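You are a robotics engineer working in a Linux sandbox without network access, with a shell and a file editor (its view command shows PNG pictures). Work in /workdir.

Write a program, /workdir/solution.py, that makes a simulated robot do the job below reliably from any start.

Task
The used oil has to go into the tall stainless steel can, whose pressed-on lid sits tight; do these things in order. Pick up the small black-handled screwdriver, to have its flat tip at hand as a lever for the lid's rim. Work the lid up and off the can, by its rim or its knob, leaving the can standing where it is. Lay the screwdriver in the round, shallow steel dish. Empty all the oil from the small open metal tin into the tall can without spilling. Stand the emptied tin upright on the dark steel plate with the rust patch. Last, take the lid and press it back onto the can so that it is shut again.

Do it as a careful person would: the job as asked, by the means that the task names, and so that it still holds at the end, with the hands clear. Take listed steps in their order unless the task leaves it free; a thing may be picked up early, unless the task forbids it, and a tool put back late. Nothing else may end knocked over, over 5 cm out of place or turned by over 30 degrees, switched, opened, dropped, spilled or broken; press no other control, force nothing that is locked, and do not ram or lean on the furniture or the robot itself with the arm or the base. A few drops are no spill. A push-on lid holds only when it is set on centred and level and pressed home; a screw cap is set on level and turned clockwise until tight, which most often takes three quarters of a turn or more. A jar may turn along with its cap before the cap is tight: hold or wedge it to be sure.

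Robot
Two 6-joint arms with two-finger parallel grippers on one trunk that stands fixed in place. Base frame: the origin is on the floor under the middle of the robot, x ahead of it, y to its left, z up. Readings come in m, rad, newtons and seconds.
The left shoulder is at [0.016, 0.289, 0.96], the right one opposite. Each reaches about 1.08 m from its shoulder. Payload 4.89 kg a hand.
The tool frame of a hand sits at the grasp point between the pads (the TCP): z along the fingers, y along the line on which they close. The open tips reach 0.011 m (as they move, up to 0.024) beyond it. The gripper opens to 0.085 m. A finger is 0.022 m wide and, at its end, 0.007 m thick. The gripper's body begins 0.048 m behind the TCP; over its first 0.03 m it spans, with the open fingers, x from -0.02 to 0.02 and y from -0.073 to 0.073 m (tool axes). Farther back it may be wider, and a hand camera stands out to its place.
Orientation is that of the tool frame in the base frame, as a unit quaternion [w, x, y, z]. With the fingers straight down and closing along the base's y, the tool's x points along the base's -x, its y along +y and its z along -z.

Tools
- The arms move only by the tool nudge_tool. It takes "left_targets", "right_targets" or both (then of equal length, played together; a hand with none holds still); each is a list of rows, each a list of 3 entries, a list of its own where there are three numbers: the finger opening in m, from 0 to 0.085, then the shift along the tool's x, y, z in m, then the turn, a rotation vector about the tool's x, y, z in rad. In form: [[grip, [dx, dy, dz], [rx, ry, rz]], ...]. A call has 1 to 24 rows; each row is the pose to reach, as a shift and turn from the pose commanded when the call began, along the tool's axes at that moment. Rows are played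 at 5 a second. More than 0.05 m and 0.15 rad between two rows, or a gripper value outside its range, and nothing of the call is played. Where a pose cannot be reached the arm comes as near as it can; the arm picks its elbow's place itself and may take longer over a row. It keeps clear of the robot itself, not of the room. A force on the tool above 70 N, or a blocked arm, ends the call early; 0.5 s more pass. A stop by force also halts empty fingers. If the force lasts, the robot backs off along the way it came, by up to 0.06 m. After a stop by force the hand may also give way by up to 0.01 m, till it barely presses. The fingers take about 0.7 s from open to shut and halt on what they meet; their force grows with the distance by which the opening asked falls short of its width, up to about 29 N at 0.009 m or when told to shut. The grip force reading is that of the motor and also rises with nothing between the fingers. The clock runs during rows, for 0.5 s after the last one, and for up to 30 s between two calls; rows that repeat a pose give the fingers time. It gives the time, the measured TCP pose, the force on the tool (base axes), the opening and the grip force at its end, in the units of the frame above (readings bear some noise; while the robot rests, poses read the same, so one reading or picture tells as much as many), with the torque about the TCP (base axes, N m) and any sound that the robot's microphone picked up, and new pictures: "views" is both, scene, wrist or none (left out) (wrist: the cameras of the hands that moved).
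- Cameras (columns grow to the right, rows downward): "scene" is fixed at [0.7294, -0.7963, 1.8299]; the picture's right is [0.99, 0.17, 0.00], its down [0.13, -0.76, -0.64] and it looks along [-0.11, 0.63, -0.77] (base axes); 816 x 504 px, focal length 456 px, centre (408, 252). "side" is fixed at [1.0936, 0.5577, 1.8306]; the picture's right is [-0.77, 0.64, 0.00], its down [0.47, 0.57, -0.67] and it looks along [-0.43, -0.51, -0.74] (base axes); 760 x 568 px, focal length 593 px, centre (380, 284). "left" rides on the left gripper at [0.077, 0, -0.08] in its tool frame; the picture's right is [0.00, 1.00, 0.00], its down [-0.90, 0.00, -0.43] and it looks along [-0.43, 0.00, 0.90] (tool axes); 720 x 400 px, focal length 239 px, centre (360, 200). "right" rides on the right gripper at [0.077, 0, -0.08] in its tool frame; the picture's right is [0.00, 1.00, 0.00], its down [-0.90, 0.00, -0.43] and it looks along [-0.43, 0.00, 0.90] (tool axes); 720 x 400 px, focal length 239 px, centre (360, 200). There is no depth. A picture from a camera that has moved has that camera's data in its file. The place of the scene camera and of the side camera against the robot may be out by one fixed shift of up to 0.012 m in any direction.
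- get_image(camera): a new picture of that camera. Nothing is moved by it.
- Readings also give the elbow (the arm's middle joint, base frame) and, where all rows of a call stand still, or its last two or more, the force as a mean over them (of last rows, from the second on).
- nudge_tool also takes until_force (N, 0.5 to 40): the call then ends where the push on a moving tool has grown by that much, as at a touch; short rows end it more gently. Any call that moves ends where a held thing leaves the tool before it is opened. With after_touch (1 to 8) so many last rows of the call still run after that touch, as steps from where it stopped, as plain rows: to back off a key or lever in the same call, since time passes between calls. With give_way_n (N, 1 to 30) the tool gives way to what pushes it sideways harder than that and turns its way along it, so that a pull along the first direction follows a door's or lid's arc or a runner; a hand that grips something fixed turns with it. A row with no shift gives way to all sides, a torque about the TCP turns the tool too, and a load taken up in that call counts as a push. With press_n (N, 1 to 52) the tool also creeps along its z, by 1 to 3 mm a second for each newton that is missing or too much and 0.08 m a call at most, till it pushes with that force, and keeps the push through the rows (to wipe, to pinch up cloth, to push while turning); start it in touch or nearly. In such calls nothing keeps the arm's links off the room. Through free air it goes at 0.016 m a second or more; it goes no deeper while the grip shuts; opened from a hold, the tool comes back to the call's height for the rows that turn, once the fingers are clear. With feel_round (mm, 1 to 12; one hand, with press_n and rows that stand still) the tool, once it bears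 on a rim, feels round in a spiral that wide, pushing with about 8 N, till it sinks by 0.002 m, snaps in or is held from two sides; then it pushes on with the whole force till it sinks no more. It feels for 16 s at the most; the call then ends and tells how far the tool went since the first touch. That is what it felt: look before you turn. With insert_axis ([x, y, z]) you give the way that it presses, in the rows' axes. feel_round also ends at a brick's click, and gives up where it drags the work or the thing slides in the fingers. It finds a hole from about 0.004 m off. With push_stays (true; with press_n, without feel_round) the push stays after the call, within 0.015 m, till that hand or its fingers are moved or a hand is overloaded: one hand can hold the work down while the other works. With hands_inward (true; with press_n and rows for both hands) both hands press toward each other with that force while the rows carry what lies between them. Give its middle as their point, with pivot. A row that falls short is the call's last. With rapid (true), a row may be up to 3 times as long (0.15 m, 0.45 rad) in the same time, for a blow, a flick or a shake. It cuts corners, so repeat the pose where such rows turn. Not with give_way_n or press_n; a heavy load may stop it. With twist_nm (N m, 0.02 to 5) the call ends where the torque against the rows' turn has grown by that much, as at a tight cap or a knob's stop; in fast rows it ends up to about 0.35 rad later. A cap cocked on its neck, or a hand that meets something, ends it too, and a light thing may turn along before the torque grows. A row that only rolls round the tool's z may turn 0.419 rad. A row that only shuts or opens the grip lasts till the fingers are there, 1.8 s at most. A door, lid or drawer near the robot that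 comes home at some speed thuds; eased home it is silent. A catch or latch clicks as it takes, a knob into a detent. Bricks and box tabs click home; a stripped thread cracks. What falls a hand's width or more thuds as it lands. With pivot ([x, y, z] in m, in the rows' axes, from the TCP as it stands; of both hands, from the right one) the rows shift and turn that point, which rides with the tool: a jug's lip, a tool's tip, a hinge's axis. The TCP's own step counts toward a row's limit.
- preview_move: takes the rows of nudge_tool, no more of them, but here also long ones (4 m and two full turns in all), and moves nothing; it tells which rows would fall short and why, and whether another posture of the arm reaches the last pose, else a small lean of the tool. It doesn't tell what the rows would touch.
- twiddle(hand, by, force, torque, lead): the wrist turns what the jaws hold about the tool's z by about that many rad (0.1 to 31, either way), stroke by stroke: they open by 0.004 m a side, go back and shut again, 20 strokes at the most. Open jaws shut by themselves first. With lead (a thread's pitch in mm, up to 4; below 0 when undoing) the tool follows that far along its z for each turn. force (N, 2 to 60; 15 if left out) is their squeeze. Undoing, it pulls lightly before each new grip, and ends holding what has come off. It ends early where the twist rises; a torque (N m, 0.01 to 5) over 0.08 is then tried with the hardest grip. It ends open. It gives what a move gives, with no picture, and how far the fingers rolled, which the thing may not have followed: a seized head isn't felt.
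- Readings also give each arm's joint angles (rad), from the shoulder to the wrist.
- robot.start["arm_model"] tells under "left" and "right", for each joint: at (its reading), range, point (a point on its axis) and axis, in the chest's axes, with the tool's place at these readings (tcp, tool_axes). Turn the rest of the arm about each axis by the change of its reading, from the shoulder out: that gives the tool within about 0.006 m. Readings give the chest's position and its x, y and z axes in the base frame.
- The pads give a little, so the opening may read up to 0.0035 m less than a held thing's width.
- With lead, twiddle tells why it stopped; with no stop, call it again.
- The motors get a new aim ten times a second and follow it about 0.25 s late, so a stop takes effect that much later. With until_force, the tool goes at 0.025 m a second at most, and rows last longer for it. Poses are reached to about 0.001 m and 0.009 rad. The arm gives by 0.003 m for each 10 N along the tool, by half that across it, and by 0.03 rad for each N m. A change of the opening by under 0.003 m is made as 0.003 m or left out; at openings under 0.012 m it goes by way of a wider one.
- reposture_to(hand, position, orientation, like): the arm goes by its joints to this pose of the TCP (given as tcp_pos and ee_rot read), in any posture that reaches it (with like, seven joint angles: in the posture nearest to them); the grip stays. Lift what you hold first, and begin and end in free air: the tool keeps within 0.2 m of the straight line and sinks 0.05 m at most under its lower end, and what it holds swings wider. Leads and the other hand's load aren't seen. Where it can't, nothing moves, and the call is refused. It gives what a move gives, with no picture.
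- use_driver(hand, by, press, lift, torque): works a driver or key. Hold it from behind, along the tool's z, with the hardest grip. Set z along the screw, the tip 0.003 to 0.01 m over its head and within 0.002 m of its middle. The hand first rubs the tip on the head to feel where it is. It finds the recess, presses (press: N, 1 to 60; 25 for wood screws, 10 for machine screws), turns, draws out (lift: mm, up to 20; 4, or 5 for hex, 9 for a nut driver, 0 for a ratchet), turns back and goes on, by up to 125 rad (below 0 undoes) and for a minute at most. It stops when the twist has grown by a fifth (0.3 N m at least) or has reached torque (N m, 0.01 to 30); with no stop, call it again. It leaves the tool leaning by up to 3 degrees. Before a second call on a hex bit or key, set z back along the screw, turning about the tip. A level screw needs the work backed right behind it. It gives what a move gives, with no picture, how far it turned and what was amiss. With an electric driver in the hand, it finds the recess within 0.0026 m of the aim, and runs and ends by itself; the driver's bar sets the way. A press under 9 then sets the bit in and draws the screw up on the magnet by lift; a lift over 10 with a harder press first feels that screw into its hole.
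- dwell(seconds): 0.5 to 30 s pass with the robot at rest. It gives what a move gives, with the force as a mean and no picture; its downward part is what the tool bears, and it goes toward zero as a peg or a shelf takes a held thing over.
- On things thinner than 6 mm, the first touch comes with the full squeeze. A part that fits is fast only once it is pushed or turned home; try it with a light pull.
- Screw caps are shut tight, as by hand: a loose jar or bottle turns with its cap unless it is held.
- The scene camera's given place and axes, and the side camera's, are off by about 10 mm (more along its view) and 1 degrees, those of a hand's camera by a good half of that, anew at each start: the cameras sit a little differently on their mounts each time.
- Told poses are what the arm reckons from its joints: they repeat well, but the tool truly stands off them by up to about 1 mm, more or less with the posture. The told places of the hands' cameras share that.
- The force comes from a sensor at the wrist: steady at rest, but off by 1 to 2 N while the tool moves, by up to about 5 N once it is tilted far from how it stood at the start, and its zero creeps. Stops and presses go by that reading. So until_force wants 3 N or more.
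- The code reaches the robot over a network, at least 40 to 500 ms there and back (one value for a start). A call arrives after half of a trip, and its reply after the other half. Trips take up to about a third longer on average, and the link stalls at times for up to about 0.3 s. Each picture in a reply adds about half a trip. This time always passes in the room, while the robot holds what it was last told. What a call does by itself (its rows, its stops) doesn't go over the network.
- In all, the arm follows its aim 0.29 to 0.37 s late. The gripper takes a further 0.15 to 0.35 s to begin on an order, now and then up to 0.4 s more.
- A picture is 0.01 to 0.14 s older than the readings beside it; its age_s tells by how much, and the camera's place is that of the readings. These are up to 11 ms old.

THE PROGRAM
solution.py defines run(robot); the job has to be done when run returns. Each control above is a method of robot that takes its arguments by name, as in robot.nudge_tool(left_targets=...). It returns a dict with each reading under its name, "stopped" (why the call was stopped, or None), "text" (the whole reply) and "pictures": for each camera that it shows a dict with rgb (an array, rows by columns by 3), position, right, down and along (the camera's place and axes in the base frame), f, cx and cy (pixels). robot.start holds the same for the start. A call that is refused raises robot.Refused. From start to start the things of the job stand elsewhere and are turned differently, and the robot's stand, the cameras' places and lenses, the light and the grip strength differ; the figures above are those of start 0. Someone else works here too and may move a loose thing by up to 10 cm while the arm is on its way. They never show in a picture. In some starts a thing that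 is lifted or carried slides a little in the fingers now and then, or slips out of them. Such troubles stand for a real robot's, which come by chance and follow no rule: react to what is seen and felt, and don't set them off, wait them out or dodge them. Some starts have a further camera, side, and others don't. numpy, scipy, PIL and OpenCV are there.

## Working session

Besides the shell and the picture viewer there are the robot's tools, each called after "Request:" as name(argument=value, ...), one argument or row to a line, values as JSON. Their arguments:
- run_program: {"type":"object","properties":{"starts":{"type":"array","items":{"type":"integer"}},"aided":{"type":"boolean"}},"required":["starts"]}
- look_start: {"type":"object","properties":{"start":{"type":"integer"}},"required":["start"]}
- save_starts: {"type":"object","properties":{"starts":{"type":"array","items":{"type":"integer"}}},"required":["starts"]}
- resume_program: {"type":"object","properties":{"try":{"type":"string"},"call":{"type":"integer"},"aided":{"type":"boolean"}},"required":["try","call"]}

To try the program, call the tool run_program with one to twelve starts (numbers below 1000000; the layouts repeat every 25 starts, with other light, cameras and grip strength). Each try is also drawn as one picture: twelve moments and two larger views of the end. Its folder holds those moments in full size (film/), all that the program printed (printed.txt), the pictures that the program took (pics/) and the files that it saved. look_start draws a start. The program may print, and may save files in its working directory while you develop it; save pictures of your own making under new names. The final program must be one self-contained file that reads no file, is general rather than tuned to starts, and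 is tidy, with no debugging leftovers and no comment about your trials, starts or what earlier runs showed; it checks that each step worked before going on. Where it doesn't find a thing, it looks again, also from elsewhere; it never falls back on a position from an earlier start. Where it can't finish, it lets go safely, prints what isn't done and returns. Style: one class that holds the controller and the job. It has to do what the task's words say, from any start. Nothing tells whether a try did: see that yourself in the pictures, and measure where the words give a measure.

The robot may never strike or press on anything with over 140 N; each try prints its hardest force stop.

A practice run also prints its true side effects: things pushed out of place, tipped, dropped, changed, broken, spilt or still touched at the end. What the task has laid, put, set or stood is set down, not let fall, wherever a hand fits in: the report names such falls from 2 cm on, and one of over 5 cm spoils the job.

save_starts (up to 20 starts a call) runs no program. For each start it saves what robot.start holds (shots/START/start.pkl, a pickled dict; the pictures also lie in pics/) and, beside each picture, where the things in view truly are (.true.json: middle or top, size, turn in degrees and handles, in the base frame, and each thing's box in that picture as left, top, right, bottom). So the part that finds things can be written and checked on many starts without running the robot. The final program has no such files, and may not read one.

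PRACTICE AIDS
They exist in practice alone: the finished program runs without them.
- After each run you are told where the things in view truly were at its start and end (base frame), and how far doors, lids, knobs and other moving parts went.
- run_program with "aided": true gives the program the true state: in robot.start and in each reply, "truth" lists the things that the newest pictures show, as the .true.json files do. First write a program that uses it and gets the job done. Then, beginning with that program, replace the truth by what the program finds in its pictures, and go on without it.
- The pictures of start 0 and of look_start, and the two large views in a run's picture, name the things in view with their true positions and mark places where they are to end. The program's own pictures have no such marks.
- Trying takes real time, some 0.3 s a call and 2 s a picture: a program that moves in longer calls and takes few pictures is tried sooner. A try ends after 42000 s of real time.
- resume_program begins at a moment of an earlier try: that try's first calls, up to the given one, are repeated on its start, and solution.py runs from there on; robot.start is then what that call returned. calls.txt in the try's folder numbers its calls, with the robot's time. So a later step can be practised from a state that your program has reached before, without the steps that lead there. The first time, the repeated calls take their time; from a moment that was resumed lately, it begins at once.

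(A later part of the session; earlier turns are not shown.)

```bash
cd /workdir; ls; wc -l src/*; cat src/e_job.py
```

```text
__pycache__
bare.py
chain.py
crops.py
dbg.py
dev0.py
dev1.py
dev2.py
dev3.py
e1.py
e10.py
e11.py
e12.py
e13.py
e14.py
e15.py
e16.py
e17.py
e18.py
e19.py
e2.py
e20.py
e21.py
e3.py
e4.py
e5.py
e6.py
e7.py
e8.py
e9.py
fake.py
fp.py
jumps.py
kin.py
last.sh
lay.py
lib.py
lv.sh
maps.pkl
mc.py
mk.sh
mont.py
off.py
ortho.py
pics
pm.py
rnd.py
runs
sag.py
sag2.py
sag3.py
scan.py
sd.py
sd2.py
sd3.py
shots
sm.sh
sol_off.py
solution.py
sp.py
src
src_bak_035
src_bak_039
start0
t.py
t2.py
tab.py
um.py
up.py
v
v.py
v1.py
v2.py
v3.py
v4.py
  134 src/a_head.py
  264 src/b_motion.py
   94 src/c_vision.py
  240 src/d_find.py
  378 src/e_job.py
 1110 total

    # ------------------------------------------------------------------ taking and putting down

    def leaning(self, hand, lean, roll=0, swings=(0, 20, -20, 40, -40, 60, -60, 90, -90)):
        """A function that gives the hand's axes for work at a place, pointing away from the arm's foot or nearly."""
        return lambda place: [aim(self.outward(hand, place) + swing, lean, roll) for swing in swings]

    def tin_ways(self, lean, senses):
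        """The same with the camera on top, where the wrist has to keep to one side of its stop."""
        return self.leaning("left", lean, 180, [sense * swing for swing in (20, 30, 45, 60, 80) for sense in senses])

    def hold_at(self, name, foot, axes):
        """The TCP's place with a thing in the hand whose foot is at the given place."""
        if name == "lid":
            return foot + UP * (KNOB_HEIGHT - 0.001) - axes[:, 2] * 0.012
        if name == "tin":
            return foot + UP * TIN_GRASP
        return foot + UP * (HANDLE_WIDTH / 2 + np.abs(axes[2, :2]) @ (0.009, 0.012)) - axes[:, 2] * 0.0185

    def approach_merit(self, hand, name, foot, axes, opening, above=0.08):
        place = self.hold_at(name, foot, axes)
        but = (name, "can") if foot[2] == LID_SEAT else (name,)
        return self.merit(hand, [(place + UP * above, axes), (place, axes)], opening, but)

    def take(self, hand, name, foot, axes, opening, above):
        """Come down on a thing and shut the fingers on it; gives the upward force on the empty hand."""
        place = self.hold_at(name, foot, axes)
        self.opening[hand] = opening
        path = self.line(hand, place + UP * above, axes)
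        if len(path) > 8 or self.merit(hand, path, opening, (name,), self.joints(hand)) <= 0.2:
            path = self.route(hand, place + UP * above, axes)
        self.play({hand: path})
        if name != "screwdriver":
            self.check(name, self.look(hand))
        if self.move(hand, place, step=0.01, until_force=7) and self.pose(hand)[0][2] > place[2] + 0.003:
            self.shift(hand, UP * 0.02, step=0.01)
            raise RuntimeError(f"the fingers met something on the way to the {name}")
        empty = self.lift_force(hand)
        self.grip(hand, 0.0)
        if abs(self.gap(hand) - GRIP_WIDTH[name]) > 0.004:
            self.grip(hand, opening)
            raise RuntimeError(f"the fingers missed the {name}")
        self.held[hand], self.grasp_axes[hand], self.sag[hand] = name, axes, 0.0
        return empty

    def let_go(self, hand, foot):
        name, self.held[hand] = self.held[hand], None
        self.places[name] = foot
        self.grip(hand, min(WIDE_OPEN, GRIP_WIDTH[name] + (0.017 if name == "screwdriver" else 0.03)))
        self.shift(hand, UP * 0.055, step=0.015)

    def set_down(self, hand, foot, axes):
        """Lower the held thing till it bears and let it go.

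        An early touch means that it has slid in the fingers. On the open bench it may also mean that something is
        in the way, so there it counts only when it comes a second time.
        """
        name = self.held[hand]
        place = self.hold_at(name, foot, axes)
        self.go(hand, place + UP * 0.05, axes)
        self.move(hand, place + UP * (0.016 + self.sag[hand]), step=0.01, until_force=7)
        heights = [np.inf]
        for _ in range(3):
            touched = self.move(hand, place - UP * 0.012, step=0.003, until_force=4)
            heights.append(self.pose(hand)[0][2] - place[2])
            if heights[-1] < 0.003 or heights[-2] - heights[-1] < 0.002:
                break
            self.shift(hand, UP * 0.002)
        if touched and -0.006 < heights[-1] < (self.sag[hand] if foot[2] == BENCH else MOST_SAG) + 0.012:
            return self.let_go(hand, foot)
        self.sag[hand] = np.clip(heights[-1], 0, MOST_SAG)
        self.move(hand, place + UP * 0.05, step=0.01)
        raise RuntimeError(f"the {name} did not come to rest where it should")

    def put_aside(self, hand):
        """Set what a hand holds on a free spot of the bench."""
        name = self.held[hand]
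        ways = {"lid": self.leaning(hand, 45, swings=(0, 25, -25)), "tin": self.tin_ways(50, [self.sense]),
                "screwdriver": lambda _: [yaw(by) @ self.grasp_axes[hand] for by in (0, 60, -60, 120, -120, 180)]}[name]
        spots = [self.places[name]] * (name == "tin") + self.free_spots(name, hand)
        foot, axes = self.best([(foot, axes) for foot in spots for axes in ways(foot)],
                               lambda choice: self.approach_merit(hand, name, *choice, GRIP_WIDTH[name] + 0.02, 0.22),
                               f"put the {name} down")
        try:
            self.set_down(hand, foot, axes)
        finally:
            points, room = self.bare
            room[np.linalg.norm(points[..., :2] - foot[:2], axis=2) < 0.04 * bool(self.held[hand])] = 0

    # ------------------------------------------------------------------ the job

    def driver_ways(self, pitches, leans):
        """The hand's axes for a grasp across the screwdriver, tilted along and around its shaft."""
        shaft = self.turns["screwdriver"]
        return [turn(heading(shaft) * np.radians(lean)) @ aim(shaft + flip, pitch)
                for pitch in pitches for lean in leans for flip in (0, 180)]

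    def take_driver(self):
        """Take the screwdriver from above; from a tight place it is first taken aslant and moved to a free one."""
        name = "screwdriver"
        for _ in range(2):
            if self.held["right"]:
                return
            self.opening["right"] = 0.06
            handle = self.find(name, "right", lambda place: self.driver_ways([0], [0])
                               + self.leaning("right", 15)(place) + self.leaning("right", 35)(place))
            shaft = heading(self.turns[name])
            foot = handle + shaft * 0.0085

            def merit(axes):
                return self.approach_merit("right", name, foot, axes, 0.022)

            ways = self.driver_ways([0], (0, 5, -5, 10, -10))
            tight = max(map(merit, ways)) < 0.1
            if tight:
                ways = self.driver_ways((0, 20, -20, 35, -35, -50, -62), (0, 10, -10, 18, -18, 25, -25))
            axes = self.best(ways, lambda axes: 2 * merit(axes), "take the screwdriver")
            self.take("right", name, foot, axes, 0.022, 0.05)
            tip = handle + shaft * (DRIVER_LENGTH - HANDLE_LENGTH / 2) + UP * HANDLE_WIDTH / 2
            self.driver_tip = axes.T @ (tip - self.aimed["right"][0])
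            self.driver_used = tight
            self.shift("right", UP * 0.05, step=0.015)
            if tight:
                self.put_aside("right")
        if not self.held["right"]:
            raise RuntimeError("there is no room to take the screwdriver well")

    def lever_pose(self, tip, azimuth, rise):
        """The right hand's pose with the blade at a point, aimed along an azimuth and rising by some degrees."""
        axes = turn(heading(azimuth + 90) * np.radians(rise)) @ aim(azimuth - 90, 65, 90 * np.sign(self.driver_tip[0]))
        return tip - axes @ self.driver_tip, axes

    def blade(self):
        place, axes = self.pose("right")
        return place + axes @ self.driver_tip

    def pry_lid(self):
        """Steady the can in the left hand's open fingers and lever the rim up from the other side."""
        def fork(azimuth, back=0.0):
            return at(self.places["can"] + heading(azimuth) * (0.051 + back), LID_SEAT - 0.01), aim(azimuth - 180, 62)

        def lever(azimuth, radius, height, rise=-5):
            return self.lever_pose(at(self.places["can"] - heading(azimuth) * radius, height), azimuth, rise)

        def merit(azimuth):
            poses = [lever(azimuth, 0.15, TRAVEL), lever(azimuth, 0.06, LID_SEAT), lever(azimuth, 0.06, LID_SEAT, 17)]
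            return min(self.merit("right", poses, HANDLE_WIDTH, ("can", "lid")),
                       self.merit("left", [fork(azimuth, 0.04), fork(azimuth)], WIDE_OPEN, ("can", "lid")))

        if "lid" in self.lost:
            self.survey()
        azimuth = self.best((120, 110, 130, 100, 140, 90), merit, "lever the lid")
        toward = heading(azimuth)
        self.opening["left"] = WIDE_OPEN
        self.go("right", *lever(azimuth, 0.15, TRAVEL - 0.02))
        self.find("lid", "left", lambda place: [aim(azimuth - 180, 25)] + self.leaning("left", 25)(place))
        self.go("left", *fork(azimuth, 0.04))
        self.move("right", *lever(azimuth, 0.05, LID_SEAT + LID_HEIGHT + 0.025))
        self.driver_used = True
        if not self.shift("right", -UP * 0.04, step=0.004, until_force=4):
            raise RuntimeError("the blade did not find the lid")
        rim = self.blade()[2] - LID_HEIGHT - 0.0025
        self.play({"right": [lever(azimuth, radius, rim + height) for radius, height in
                             ((0.05, 0.037), (0.08, 0.037), (0.08, -0.0055), (0.07, -0.0055))],
                   "left": self.line("left", *fork(azimuth, 0.008), rows=3)})
        for firmness in (1, 2, 3):
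            self.lever_once(azimuth, rim, firmness)
            if not self.lid_fast:
                break
        self.play({"right": self.line("right", self.aimed["right"][0] - toward * 0.05, rows=2),
                   "left": self.line("left", self.aimed["left"][0] + toward * 0.04, rows=2)})
        if self.lid_fast:
            raise RuntimeError("the lid is still fast")

    def lever_once(self, azimuth, rim, firmness):
        """Pinch the can between fingers and blade, lever till the lid pops, and raise its rim off the catch."""
        toward, low = heading(azimuth), self.aimed["left"][0][2]
        if not self.play({hand: self.line(hand, self.aimed[hand][0] + toward * 0.022 * sign, step=0.003)
                          for hand, sign in (("right", 1), ("left", -1))}, until_force=4):
            raise RuntimeError("the hands did not find the can's wall")
        tip, squeeze = at(self.blade(), rim + 0.0015 * firmness), toward * (0.0063 + 0.0007 * firmness)
        self.move("right", *self.lever_pose(tip, azimuth, -5), rows=3)
        self.play({"right": self.line("right", self.aimed["right"][0] + squeeze, rows=4),
                   "left": self.line("left", at(self.aimed["left"][0] - squeeze, low - 0.002), rows=4)})
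        for rise in (3, 11):
            self.move("right", *self.lever_pose(tip + squeeze, azimuth, rise), rows=4)
            if not self.lid_fast:
                self.move("right", *self.lever_pose(tip + squeeze, azimuth, rise / 2 + 11), rows=4)
                break
        lift = 0.0 if self.lid_fast else 0.005
        self.play({"right": self.line("right", at(self.pose("right")[0], self.aimed["right"][0][2] + lift), rows=10),
                   "left": self.line("left", at(self.pose("left")[0] + toward * 0.001, low), rows=10)})
        self.shift("right", UP * lift, rows=3)
        self.move("right", *self.lever_pose(at(self.blade(), rim - 0.006), azimuth, -5), rows=8)
        self.play({hand: self.line(hand, self.aimed[hand][0] + toward * 0.007 * sign)
                   for hand, sign in (("right", -1), ("left", 1))})

    def take_lid(self):
        """Take the lid by its knob and lift it a little; tells whether it came alone."""
        self.opening["left"] = WIDE_OPEN
        foot = self.find("lid", "left", self.leaning("left", 25))
        axes = self.best(self.leaning("left", 45)(foot),
                         lambda axes: self.approach_merit("left", "lid", foot, axes, 0.05), "take the lid")
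        empty = self.take("left", "lid", foot, axes, 0.05, 0.035)
        self.shift("left", UP * 0.007, rows=3)
        if foot[2] == LID_SEAT and empty - self.lift_force("left") > 3.2:
            self.shift("left", -UP * 0.007, rows=4)
            self.let_go("left", foot)
            self.lid_fast = True
            return False
        self.shift("left", UP * 0.04, step=0.01)
        return True

    def open_can(self):
        if not self.held["left"]:
            if self.lid_fast:
                if self.held["right"] and self.driver_used:
                    self.put_aside("right")
                self.take_driver()
                self.pry_lid()
            self.rest("right")
            if not self.take_lid():
                raise RuntimeError("the lid is still fast")
        self.put_aside("left")
        self.rest("left")

    def lay_driver(self):
        name = "screwdriver"
        try:
            self.take_driver()
        except RuntimeError:
            if self.held["right"] or self.places[name][2] != BENCH + DISH_FLOOR:
                raise
            print("The screwdriver has fallen into the dish out of the fingers' reach; it may not lie flat there.")
            return self.rest("right")
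        floor = self.find("dish", "right", self.leaning("right", 15)) + UP * DISH_FLOOR
        axes = self.best(self.leaning("right", 0)(floor),
                         lambda axes: self.approach_merit("right", name, floor, axes, 0.03), "reach into the dish")
        foot = floor - axes[:, 0] * np.sign(self.driver_tip[0]) * 0.008
        self.set_down("right", foot, axes)
        self.grip("right", 0.06)
        self.confirm(name, "dish", "right", self.leaning("right", 15), 0.05)
        self.rest("right")

    def pour_path(self, level, sense, slant):
        """Poses that roll the tin over from a level grasp, keeping its lip above the middle of the can."""
        azimuth, tin_axis = bearing(level[:, 2]), level.T @ UP
        path = []
        for lean, roll in zip(np.r_[np.linspace(50, slant, 5), [slant] * 60, np.linspace(slant + 3, 72, 12)],
                              np.r_[[0] * 5, 3:181:3, [180] * 12]):
            axes = aim(azimuth, lean, 180 - sense * roll)
            mouth = axes @ tin_axis
            downhill = mouth * mouth[2] - UP + heading(azimuth) * 1e-6
            lip = mouth * (TIN_HEIGHT - TIN_GRASP) + downhill / np.linalg.norm(downhill) * TIN_RADIUS
            height = CAN_TOP + 0.022 + (TIN_HEIGHT + MOST_SAG - 0.008) * max(mouth[2], 0)
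            path.append((at(self.places["can"], height) - lip, axes))
        return path

    def plan_pour(self, sense):
        """The best path for rolling the tin over in this sense, and its merit."""
        paths = [self.pour_path(level, sense, slant) for slant in (35, 42, 49)
                 for level in self.tin_ways(50, [sense])(self.places["can"])]
        merits = [self.merit("left", path[::8] + path[-1:], 2 * TIN_RADIUS, ("tin",)) for path in paths]
        return paths[int(np.argmax(merits))], max(merits)

    def take_tin(self):
        if self.held["left"]:
            return
        self.opening["left"] = WIDE_OPEN
        pours = {sense: self.plan_pour(sense)[1] for sense in (-1, 1)}
        senses = [sense for sense in sorted(pours, key=pours.get, reverse=True) if pours[sense] > 0]
        foot = self.find("tin", "left", self.tin_ways(20, senses))
        self.sense, axes = self.best(
            [(sense, axes) for sense in senses for axes in self.tin_ways(50, [sense])(foot)],
            lambda choice: self.approach_merit("left", "tin", foot, choice[1], WIDE_OPEN), "take the tin")
        self.take("left", "tin", foot, axes, WIDE_OPEN, 0.055)

    def pour_oil(self):
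        for taken_anew in (False, True):
            self.take_tin()
            self.find("can", "left", self.tin_ways(50, [self.sense]))
            if taken_anew or self.in_mouth(self.look("left"))[1] < 0.55:
                break
            self.sag["left"] = MOST_SAG
            self.put_aside("left")
        path, merit = self.plan_pour(self.sense)
        if merit <= 0:
            raise RuntimeError("there is no safe way to pour")
        self.go("left", *path[0])
        self.check("can", self.look("left"))
        self.play({"left": path[1:25]})
        for seconds in (4, 10, 20):
            self.play({"left": path[25:]})
            self.note(self.robot.dwell(seconds=seconds))
            self.play({"left": path[:23:-2]})
            oil = self.in_mouth(self.look("left"))[0]
            if oil < 0.03:
                break
        self.play({"left": path[22::-2]})
        if oil >= 0.03:
            raise RuntimeError("there is still oil in the tin")

    def stand_tin(self):
        self.take_tin()
        ways = self.tin_ways(50, [self.sense])
        top = self.find("plate", "left", ways) + UP * PLATE_HEIGHT
        self.set_down("left", top, self.best(
            ways(top), lambda axes: self.approach_merit("left", "tin", top, axes, WIDE_OPEN), "reach the plate"))
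        view = self.confirm("tin", "plate", "left", self.tin_ways(20, [self.sense]), 0.025)
        foot = self.locate("tin", [view], top, 0.025)[0]
        if self.match("tin's floor", [view], foot, 0.002, 0.0005, [0])[0][2] < SHAPES["tin's floor"][2]:
            raise RuntimeError("the tin does not stand upright")

    def feel_for_seat(self, place):
        """Lower the lid at the points of a growing spiral till it sinks past the can's rim; tells whether it did."""
        for count in range(24):
            spot = place + heading(137.5 * count) * 0.001 * np.sqrt(count)
            if count:
                self.move("left", at(spot, self.aimed["left"][0][2] + 0.007), rows=2)
            self.move("left", spot - UP * 0.004, step=0.003, until_force=4)
            if self.pose("left")[0][2] < place[2] + 0.015:
                return True
        return False

    def shut_can(self):
        if self.held["left"]:
            self.put_aside("left")
        if self.places["lid"][2] != LID_SEAT:
            self.find("can", "left", self.leaning("left", 25))
        if not self.take_lid():
            return
        seat = at(self.places["can"], LID_SEAT)
        axes = self.best(self.leaning("left", 45)(seat),
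                         lambda axes: self.approach_merit("left", "lid", seat, axes, 0.05), "put the lid on")
        place = self.hold_at("lid", seat, axes)
        self.go("left", place + UP * 0.045, axes)
        free = self.lift_force("left")
        if self.feel_for_seat(place):
            for _ in range(12):
                if self.lid_fast or self.reply["left_ft_force"][2] - free > 48:
                    break
                self.shift("left", -UP * 0.003, rows=2)
            self.move("left", self.pose("left")[0] + UP * 0.001, rows=3)
        if not self.lid_fast:
            self.move("left", at(self.aimed["left"][0], place[2] + 0.045), step=0.008)
            raise RuntimeError("the lid did not go home")
        self.let_go("left", seat)

    def clear_hands(self, for_good):
        """Take the hands back; with for_good, after setting down what they hold."""
        for hand in HANDS:
            try:
                if self.held[hand] and for_good:
                    self.put_aside(hand)
                if self.held[hand] not in ("tin", "lid"):
                    self.rest(hand)
            except (RuntimeError, self.robot.Refused) as trouble:
                print(f"The {hand} hand is not clear: {trouble}.")

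    def work(self):
        steps = [(self.take_driver, "picking up the screwdriver"), (self.open_can, "taking the lid off"),
                 (self.lay_driver, "laying the screwdriver in the dish"), (self.pour_oil, "pouring the oil"),
                 (self.stand_tin, "standing the tin on the plate"), (self.shut_can, "shutting the can")]
        failures = 0
        while steps and failures < 5:
            try:
                steps[0][0]()
                steps, failures = steps[1:], 0
            except (RuntimeError, self.robot.Refused) as trouble:
                print(f"Trouble with {steps[0][1]}: {trouble}.")
                failures += 1
                self.clear_hands(False)
        self.clear_hands(True)
        print("Not done: " + ", ".join(what for _, what in steps) + "." if steps else "The job is done.")


def run(robot):
    OilJob(robot).work()
```

```bash
cd /workdir; cat src/a_head.py src/b_motion.py
```

```text
"""Empty the tin of used oil into the tall can and shut the can again."""
import itertools

import cv2
import numpy as np
from scipy.optimize import least_squares

HANDS = ("left", "right")
UP = np.array([0.0, 0.0, 1.0])

# Heights over the floor and sizes of the things, in metres.
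BENCH = 0.88
TRAVEL = BENCH + 0.29
CAN_RADIUS, CAN_TOP = 0.0585, BENCH + 0.182
LID_RADIUS, LID_SEAT = 0.063, BENCH + 0.162
LID_HEIGHT, KNOB_HEIGHT = 0.027, 0.044
TIN_RADIUS, TIN_HEIGHT, TIN_GRASP = 0.033, 0.042, 0.024
DISH_RADIUS, DISH_HEIGHT, DISH_FLOOR = 0.075, 0.042, 0.0135
PLATE_LENGTH, PLATE_WIDTH, PLATE_HEIGHT = 0.14, 0.09, 0.01
DRIVER_LENGTH, HANDLE_LENGTH, HANDLE_WIDTH = 0.081, 0.048, 0.013
SIZES = {"lid": (LID_RADIUS, KNOB_HEIGHT), "can": (CAN_RADIUS, CAN_TOP - BENCH), "tin": (TIN_RADIUS, TIN_HEIGHT),
         "dish": (DISH_RADIUS, DISH_HEIGHT), "plate": (0.083, PLATE_HEIGHT), "screwdriver": (0.057, HANDLE_WIDTH)}
GRIP_WIDTH = {"screwdriver": HANDLE_WIDTH, "lid": 0.0225, "tin": 2 * TIN_RADIUS}
WIDE_OPEN, MOST_SAG = 0.085, 0.03

# A hand's camera in the tool frame, and a line of sight from it that passes clear of the fingers.
CAMERA, SIGHT = np.array([0.077, 0.0, -0.08]), np.array([-0.225, 0.0, 0.974])

# The left hand's poses for the survey (the right one keeps beside it): x, y, z, lean, roll.
SURVEY = ((0.58, 0.42, 1.20, 35, 0), (0.72, 0.30, 1.22, 0, 0), (0.70, 0.14, 1.22, 0, 90),
          (0.62, 0.16, 1.22, 15, 145), (0.50, 0.40, 1.20, 45, 145))

# The hand as balls in the tool frame: x, y, z, radius; a finger's have their y from its pad, and no x.
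FINGER_BALLS = ((0.003, 0.008, 0.006), (0.006, -0.014, 0.008), (0.014, -0.034, 0.013))
HAND_BALLS = np.array([
    [0, 0.052, -0.055, 0.022], [0, -0.052, -0.055, 0.022], [0, 0, -0.085, 0.04], [0, 0, -0.13, 0.042],
    [0, 0, -0.18, 0.046], [0, 0, -0.242, 0.062], [0.08, 0, -0.087, 0.023], [-0.042, 0, -0.11, 0.025]])


def turn(vector):
    """The rotation matrix of a rotation vector."""
    return cv2.Rodrigues(np.asarray(vector, float))[0]


def turn_vector(rotation):
    """The rotation vector of a rotation matrix."""
    return cv2.Rodrigues(np.ascontiguousarray(rotation))[0].ravel()


def yaw(degrees):
    return turn(UP * np.radians(degrees))


def heading(degrees):
    return yaw(degrees)[:, 0]


def bearing(vector):
    return np.degrees(np.arctan2(vector[1], vector[0]))


def aim(azimuth, lean, roll=0.0):
    """Fingers leaning from straight down toward an azimuth; with no roll the camera hangs below them."""
    return yaw(azimuth) @ turn([0, np.radians(180 - lean), 0]) @ yaw(roll)


def at(place, height):
    return np.array([place[0], place[1], height], float)


def apart(a, b):
    return float(np.hypot(a[0] - b[0], a[1] - b[1]))


def grid(middle, halves, step):
    """Points on a level plane around a middle; the first index runs along x."""
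    x, y = (np.arange(-round(half / step), round(half / step) + 1) * step for half in np.broadcast_to(halves, 2))
    return np.stack(np.broadcast_arrays(x[:, None], y, 0.0), axis=2) + middle


def summit(scores):
    """The place of a map's highest point, between its cells, and a matrix for how sharp it is; None at the border."""
    i, j = np.unravel_index(scores.argmax(), scores.shape)
    if not (0 < i < scores.shape[0] - 1 and 0 < j < scores.shape[1] - 1):
        return None
    near = scores[i - 1:i + 2, j - 1:j + 2].astype(float)
    twist = (near[0, 0] + near[2, 2] - near[0, 2] - near[2, 0]) / 4
    bend = -np.array([[np.diff(near[:, 1], 2)[0], twist], [twist, np.diff(near[1], 2)[0]]])
    values, vectors = np.linalg.eigh(bend)
    if values[0] <= 1e-6:
        return None
    slope = np.array([near[2, 1] - near[0, 1], near[1, 2] - near[1, 0]]) / 2
    return [i, j] + np.linalg.solve(bend, slope).clip(-1, 1), vectors * np.sqrt(values / values[1]) @ vectors.T


def circle(radius):
    """An outline as two rows of complex numbers: its points and its directions."""
    around = np.exp(2j * np.pi * np.arange(720) / 720)
    return np.array([radius * around, 1j * around])


def strokes(*ends):
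    """An outline of straight strokes, each from one complex point to another."""
    parts = [(np.linspace(a, b, int(abs(b - a) / 0.0004)), (b - a) / abs(b - a)) for a, b in ends]
    return np.hstack([[points, np.full(len(points), direction)] for points, direction in parts])


def box(length, width):
    corners = [complex(x * length, y * width) / 2 for x, y in ((1, 1), (-1, 1), (-1, -1), (1, -1))]
    return list(zip(corners, corners[1:] + corners[:1]))


# What each thing looks like: its outlines (height over its foot, weight, line), the turn after which it looks the
# same again, and the score from which it counts as seen.
SHAPES = {
    "lid": ([(0.0245, 0.45, circle(0.06)), (0.028, 0.35, circle(0.031)), (0.0415, 0.2, circle(0.0112))], 0, 0.22),
    "can": ([(0.1805, 1, circle(0.0573))], 0, 0.5),
    "tin": ([(TIN_HEIGHT, 1, circle(0.0321))], 0, 0.3),
    "tin's floor": ([(0.001, 1, circle(0.031))], 0, 0.25),
    "dish": ([(DISH_HEIGHT, 0.5, circle(DISH_RADIUS)), (DISH_FLOOR, 0.5, circle(0.0635))], 0, 0.25),
    "plate": ([(PLATE_HEIGHT, 1, strokes(*box(PLATE_LENGTH, PLATE_WIDTH)))], 180, 0.2),
    "screwdriver": ([(HANDLE_WIDTH / 2, 1, strokes(*box(HANDLE_LENGTH, HANDLE_WIDTH), *(
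        (HANDLE_LENGTH / 2 + side, DRIVER_LENGTH - HANDLE_LENGTH / 2 + side) for side in (-0.002j, 0.002j))))],
        360, 0.22)}

# The fit of its outlines from which a half hidden thing counts as still in its place.
UNMOVED = {"lid": 0.12, "can": 0.4, "tin": 0.35, "dish": 0.3, "plate": 0.11}

# The black of the handle and the plate's rust: a mixture of red, green and blue, its blur, the contrast that is
# enough, spots on the mark, spots around it, and how those are summed up.
MARKS = {"screwdriver": ([0, -1, 0], 0.002, 0.35, [-0.016, 0, 0.016], strokes(*box(0.068, 0.028))[0, ::16], np.mean),
         "plate": ([1, -1, 0], 0.008, 0.15, [0], strokes(*box(0.125, 0.085))[0, ::50], np.max)}


class OilJob:
    """The controller of both arms and the job that they do."""

    def __init__(self, robot):
        self.robot = robot
        self.reply = robot.start
        self.arms = {hand: self.read_arm(robot.start, hand) for hand in HANDS}
        self.home = {hand: self.joints(hand) for hand in HANDS}
        self.aimed = {hand: self.pose(hand) for hand in HANDS}
        self.opening = dict.fromkeys(HANDS, WIDE_OPEN)
        self.held = dict.fromkeys(HANDS)
        self.grasp_axes = {}
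        self.sag = {}
        self.mount = {hand: np.zeros(6) for hand in HANDS}
        self.wood = {}
        self.views = []
        self.corner = None
        self.bare = None
        self.places = {}
        self.turns = {}
        self.lost = set(SIZES)
        self.doubted = UP
        self.lid_fast = True
        self.driver_tip = None
        self.driver_used = False
        self.sense = -1

    # ------------------------------------------------------------------ readings

    def pose(self, hand):
        w, *axis = self.reply[hand + "_ee_rot"]
        length = max(np.linalg.norm(axis), 1e-12)
        return (np.array(self.reply[hand + "_tcp_pos"], float),
                turn(np.array(axis) * 2 * np.arctan2(length, w) / length))

    def joints(self, hand):
        return np.array(self.reply[hand + "_joint angles"], float)[self.arms[hand]["moving"]]

    def gap(self, hand):
        return self.reply[hand + "_finger_gap"]

    def lift_force(self, hand):
        """The mean upward force on the resting tool."""
        self.note(self.robot.dwell(seconds=0.5))
        return self.reply[hand + "_ft_force"][2]

    def note(self, reply):
        """Take in a reply: its readings, the lid's sounds, and whether a hand has lost its load."""
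        self.reply = {**self.reply, **reply}
        heard = " ".join(line for line in reply["text"].splitlines() if line.startswith("heard"))
        if "pop" in heard or "snap" in heard:
            self.lid_fast = heard.rfind("snap") > heard.rfind("pop")
        for hand, name in self.held.items():
            told = "left the tool" in (reply["stopped"] or "") and hand + " hand" in reply["stopped"]
            if name and (told or self.gap(hand) < 0.5 * GRIP_WIDTH[name]):
                self.held[hand] = None
                self.aimed = {each: self.pose(each) for each in HANDS}
                place = self.aimed[hand][0]
                on_can = name == "lid" and apart(place, self.places["can"]) < 0.04
                self.places[name] = at(place, LID_SEAT if on_can else BENCH)
                raise RuntimeError(f"the {name} slipped out of the {hand} hand")

    # ------------------------------------------------------------------ kinematics and clearance

    @staticmethod
    def read_arm(start, hand):
        model = start["arm_model"][hand]
        moving = [i for i, (low, high) in enumerate(model["range"]) if high > low]
        chest, origin = np.array(start["chest axes"], float).T, np.array(start["chest position"], float)
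        axes = np.array(model["axis"], float)[moving] @ chest.T
        left, _, right = np.linalg.svd(chest @ np.array(model["tool_axes"], float).T)
        return {"moving": moving, "at": np.array(model["at"], float)[moving],
                "range": np.array(model["range"], float)[moving],
                "points": np.array(model["point"], float)[moving] @ chest.T + origin,
                "axes": axes / np.linalg.norm(axes, axis=1, keepdims=True),
                "tcp": chest @ np.array(model["tcp"], float) + origin, "tool": left @ right}

    def forward(self, hand, angles):
        """The tool's place and axes, and each joint's point and axis, at these joint angles."""
        arm = self.arms[hand]
        rotation, shift, points, axes = np.eye(3), np.zeros(3), [], []
        for point, axis, angle in zip(arm["points"], arm["axes"], angles - arm["at"]):
            points.append(rotation @ point + shift)
            axes.append(rotation @ axis)
            rotation = rotation @ turn(axis * angle)
            shift = points[-1] - rotation @ point
        return rotation @ arm["tcp"] + shift, rotation @ arm["tool"], np.array(points), np.array(axes)

    def inverse(self, hand, place, axes, near=None):
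        """Joint angles for a pose, or None. With near, the wrist keeps its winding."""
        angles = (self.home[hand] if near is None else near).copy()
        if near is None:
            _, rest, _, hinges = self.forward(hand, angles)
            winding = np.sign(hinges[5] @ rest[:, 2])
            swing = np.cross(rest[:, 2], axes[:, 2])
            rest = turn(swing * np.arccos(np.clip(rest[:, 2] @ axes[:, 2], -1, 1))
                        / max(np.linalg.norm(swing), 1e-9)) @ rest
            angles[5] += winding * np.radians(bearing(rest.T @ axes[:, 0]))
        for _ in range(40):
            now, tool, points, hinges = self.forward(hand, angles)
            error = np.r_[place - now, 0.3 * turn_vector(axes @ tool.T)]
            if np.linalg.norm(error) < 2e-4:
                if near is None:
                    angles[5] = (angles[5] + np.pi) % (2 * np.pi) - np.pi
                return angles if self.joint_room(hand, angles) > 0 else None
            jacobian = np.vstack([np.cross(hinges, now - points).T, 0.3 * hinges.T])
            step = jacobian.T @ np.linalg.solve(jacobian @ jacobian.T + 1e-4 * np.eye(6), error)
            angles += step * min(1.0, 0.4 / np.abs(step).max())
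        return None

    def joint_room(self, hand, angles):
        """How far, in rad, the arm is from its joints' stops, a stretched elbow and a straight wrist."""
        low, high = self.arms[hand]["range"].T
        return min((angles - low).min() - 0.04, (high - angles).min() - 0.04, angles[2] - 0.25,
                   np.sin(angles[4]) - 0.3)

    def obstacles(self, but=()):
        """What stands on the bench, and last the bench itself, as rows of x, y, radius, top, wall thickness."""
        rows = [[*place[:2], SIZES[name][0], place[2] + SIZES[name][1], 0.009 if name == "dish" else 9.0]
                for name, place in self.places.items()
                if name not in but and name not in self.held.values() and SIZES[name][1] > 0.02]
        return np.array(rows + [[0.0, 0.0, 9.0, BENCH, 9.0]])

    def clearance(self, hand, angles, opening, but=()):
        """The least distance of hand and forearm from the bench and what stands on it."""
        place, axes, points, _ = self.forward(hand, angles)
        fingers = [[x, side * (opening / 2 + out), z, radius] for side in (-1, 1) for x in (-0.006, 0.006)
                   for out, z, radius in FINGER_BALLS]
        balls = np.vstack([fingers, HAND_BALLS])
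        centres = np.vstack([balls[:, :3] @ axes.T + place, points[3], points[4]])
        radii = np.r_[balls[:, 3], 0.068, 0.068]
        things = self.obstacles(but)
        aside = np.linalg.norm(centres[:, None, :2] - things[:, :2], axis=2) - things[:, 2]
        aside, above = np.maximum(aside, -aside - things[:, 4]), centres[:, None, 2] - things[:, 3]
        gaps = np.hypot(np.maximum(aside, 0), np.maximum(above, 0)) - radii[:, None]
        gaps[:len(fingers), -1] = 1.0
        return gaps.min()

    def merit(self, hand, poses, opening, but=(), angles=None):
        """How well the arm passes through these poses in turn; not above zero where it cannot."""
        worst = 1.0
        for place, axes in poses:
            angles = self.inverse(hand, place, axes, angles)
            if angles is None:
                return -1.0
            worst = min(worst, self.joint_room(hand, angles) / 0.15,
                        self.clearance(hand, angles, opening, but) / 0.025)
        return worst

    def outward(self, hand, place):
        """The azimuth from an arm's foot to a place."""
        return bearing(at(place, 0) - at(self.arms[hand]["points"][0], 0))

    @staticmethod
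    def best(choices, merit, what):
        """The first choice with full merit, else the one with most."""
        found, most = None, 0.0
        for choice in choices:
            value = merit(choice)
            if value >= 1.0:
                return choice
            if value > most:
                found, most = choice, value
        if found is None:
            raise RuntimeError("there is no safe way to " + what)
        return found

    # ------------------------------------------------------------------ motion

    def line(self, hand, place=None, axes=None, step=0.04, rows=1, start=None):
        """Poses along a straight line; what is left out stays as it is."""
        place0, axes0 = start or self.aimed[hand]
        shift = np.zeros(3) if place is None else place - place0
        swing = np.zeros(3) if axes is None else turn_vector(axes @ axes0.T)
        rows = max(rows, int(np.ceil(max(np.linalg.norm(shift) / step, np.linalg.norm(swing) / (3 * step)))))
        return [(place0 + shift * share, turn(swing * share) @ axes0) for share in np.arange(1, rows + 1) / rows]

    def gentle(self, hand, place, axes=None, start=None):
        """Poses along a straight line that begins and ends slowly."""
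        fine = self.line(hand, place, axes, 0.001, start=start)
        shares = np.linspace(0, 1, len(fine) // 20 + 4)[1:]
        return [fine[int(round((len(fine) - 1) * share ** 2 * (3 - 2 * share)))] for share in shares]

    def across(self, hand, start, goal, begin, end):
        """Poses along a straight line, turning as the joints do from begin to end, so the wrist winds its open way."""
        path, pose = [], start
        for share in np.arange(1, 61) / 60:
            further = goal if share == 1 else (start[0] + (goal[0] - start[0]) * share,
                                               self.forward(hand, begin + (end - begin) * share)[1])
            if (share == 1 or np.linalg.norm(further[0] - pose[0]) > (0.018 if self.held[hand] else 0.034)
                    or np.linalg.norm(turn_vector(further[1] @ pose[1].T)) > 0.09):
                path += self.line(hand, *further, step=0.048, start=pose)
                pose = further
        return path

    def route(self, hand, place, axes):
        """Poses up, across and down to a pose: over the can's height, or as high as the arm reaches."""
        place0, axes0 = self.aimed[hand]
        begin, end = self.joints(hand), self.inverse(hand, place, axes)
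        if end is None:
            raise RuntimeError(f"the {hand} hand cannot reach {place.round(2)}")

        def legs(height, back=0.0):
            first = at(place0 - heading(self.outward(hand, place0)) * back, max(place0[2], height)), axes0
            last = at(place, max(place[2], height)), axes
            return first, self.across(hand, first, last, begin, end), last

        if self.held[hand] in ("tin", "lid"):
            first, _, last = legs(TRAVEL - 0.02)
            return (self.gentle(hand, *first) + self.gentle(hand, *last, start=first)
                    + self.gentle(hand, place, start=last))
        for lower, back in ((0, 0), (0.04, 0), (0.08, 0), (0.12, 0), (0, 0.06)):
            first, middle, last = legs(TRAVEL - lower, back)
            if self.merit(hand, [first] + middle[::3] + [last], self.opening[hand], angles=begin) > 0:
                break
        return ((self.line(hand, *first) if back or first[0][2] > place0[2] + 1e-3 else []) + middle
                + (self.line(hand, place, start=last) if last[0][2] > place[2] + 1e-3 else []))

    def play(self, paths, **options):
        """Run the hands' poses together; tells whether a touch that was asked for ended them early."""
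        count = max(map(len, paths.values()))
        paths = {hand: path + path[-1:] * (count - len(path)) for hand, path in paths.items()}
        for first in range(0, count, 24):
            targets = {}
            for hand, path in paths.items():
                place0, axes0 = self.aimed[hand]
                targets[hand + "_targets"] = [
                    [self.opening[hand], (axes0.T @ (place - place0)).tolist(), turn_vector(axes0.T @ axes).tolist()]
                    for place, axes in path[first:first + 24]]
            self.note(self.robot.nudge_tool(**targets, **options))
            stopped = self.reply["stopped"]
            for hand, path in paths.items():
                self.aimed[hand] = self.pose(hand) if stopped else path[first:first + 24][-1]
            if stopped and not options:
                raise RuntimeError(stopped)
            if stopped:
                return True
        for hand in paths:
            if np.linalg.norm(self.aimed[hand][0] - self.pose(hand)[0]) > 0.025:
                self.aimed[hand] = self.pose(hand)
                raise RuntimeError(f"the {hand} hand did not get where it was sent")
        return False

    def move(self, hand, place=None, axes=None, step=0.04, rows=1, **options):
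        return self.play({hand: self.line(hand, place, axes, step, rows)}, **options)

    def shift(self, hand, by, **options):
        return self.move(hand, self.aimed[hand][0] + by, **options)

    def go(self, hand, place, axes):
        self.play({hand: self.route(hand, place, axes)})

    def grip(self, hand, opening):
        self.opening[hand] = opening
        self.move(hand, rows=2)

    def rest(self, hand):
        """Take a hand out of the way to its own side: in front of the bench, or with a load over it."""
        place = self.aimed[hand][0]
        if "can" in self.places and place[2] < CAN_TOP and apart(place, self.places["can"]) < 0.13:
            self.shift(hand, heading(bearing(place - self.places["can"])) * 0.025, step=0.01)
        side = self.arms[hand]["points"][0][1]
        place = (self.corner[0] + 0.14, 1.25 * side, TRAVEL) if self.held[hand] else (0.48, side, TRAVEL + 0.05)
        self.go(hand, np.array(place), aim(0, 20))
```

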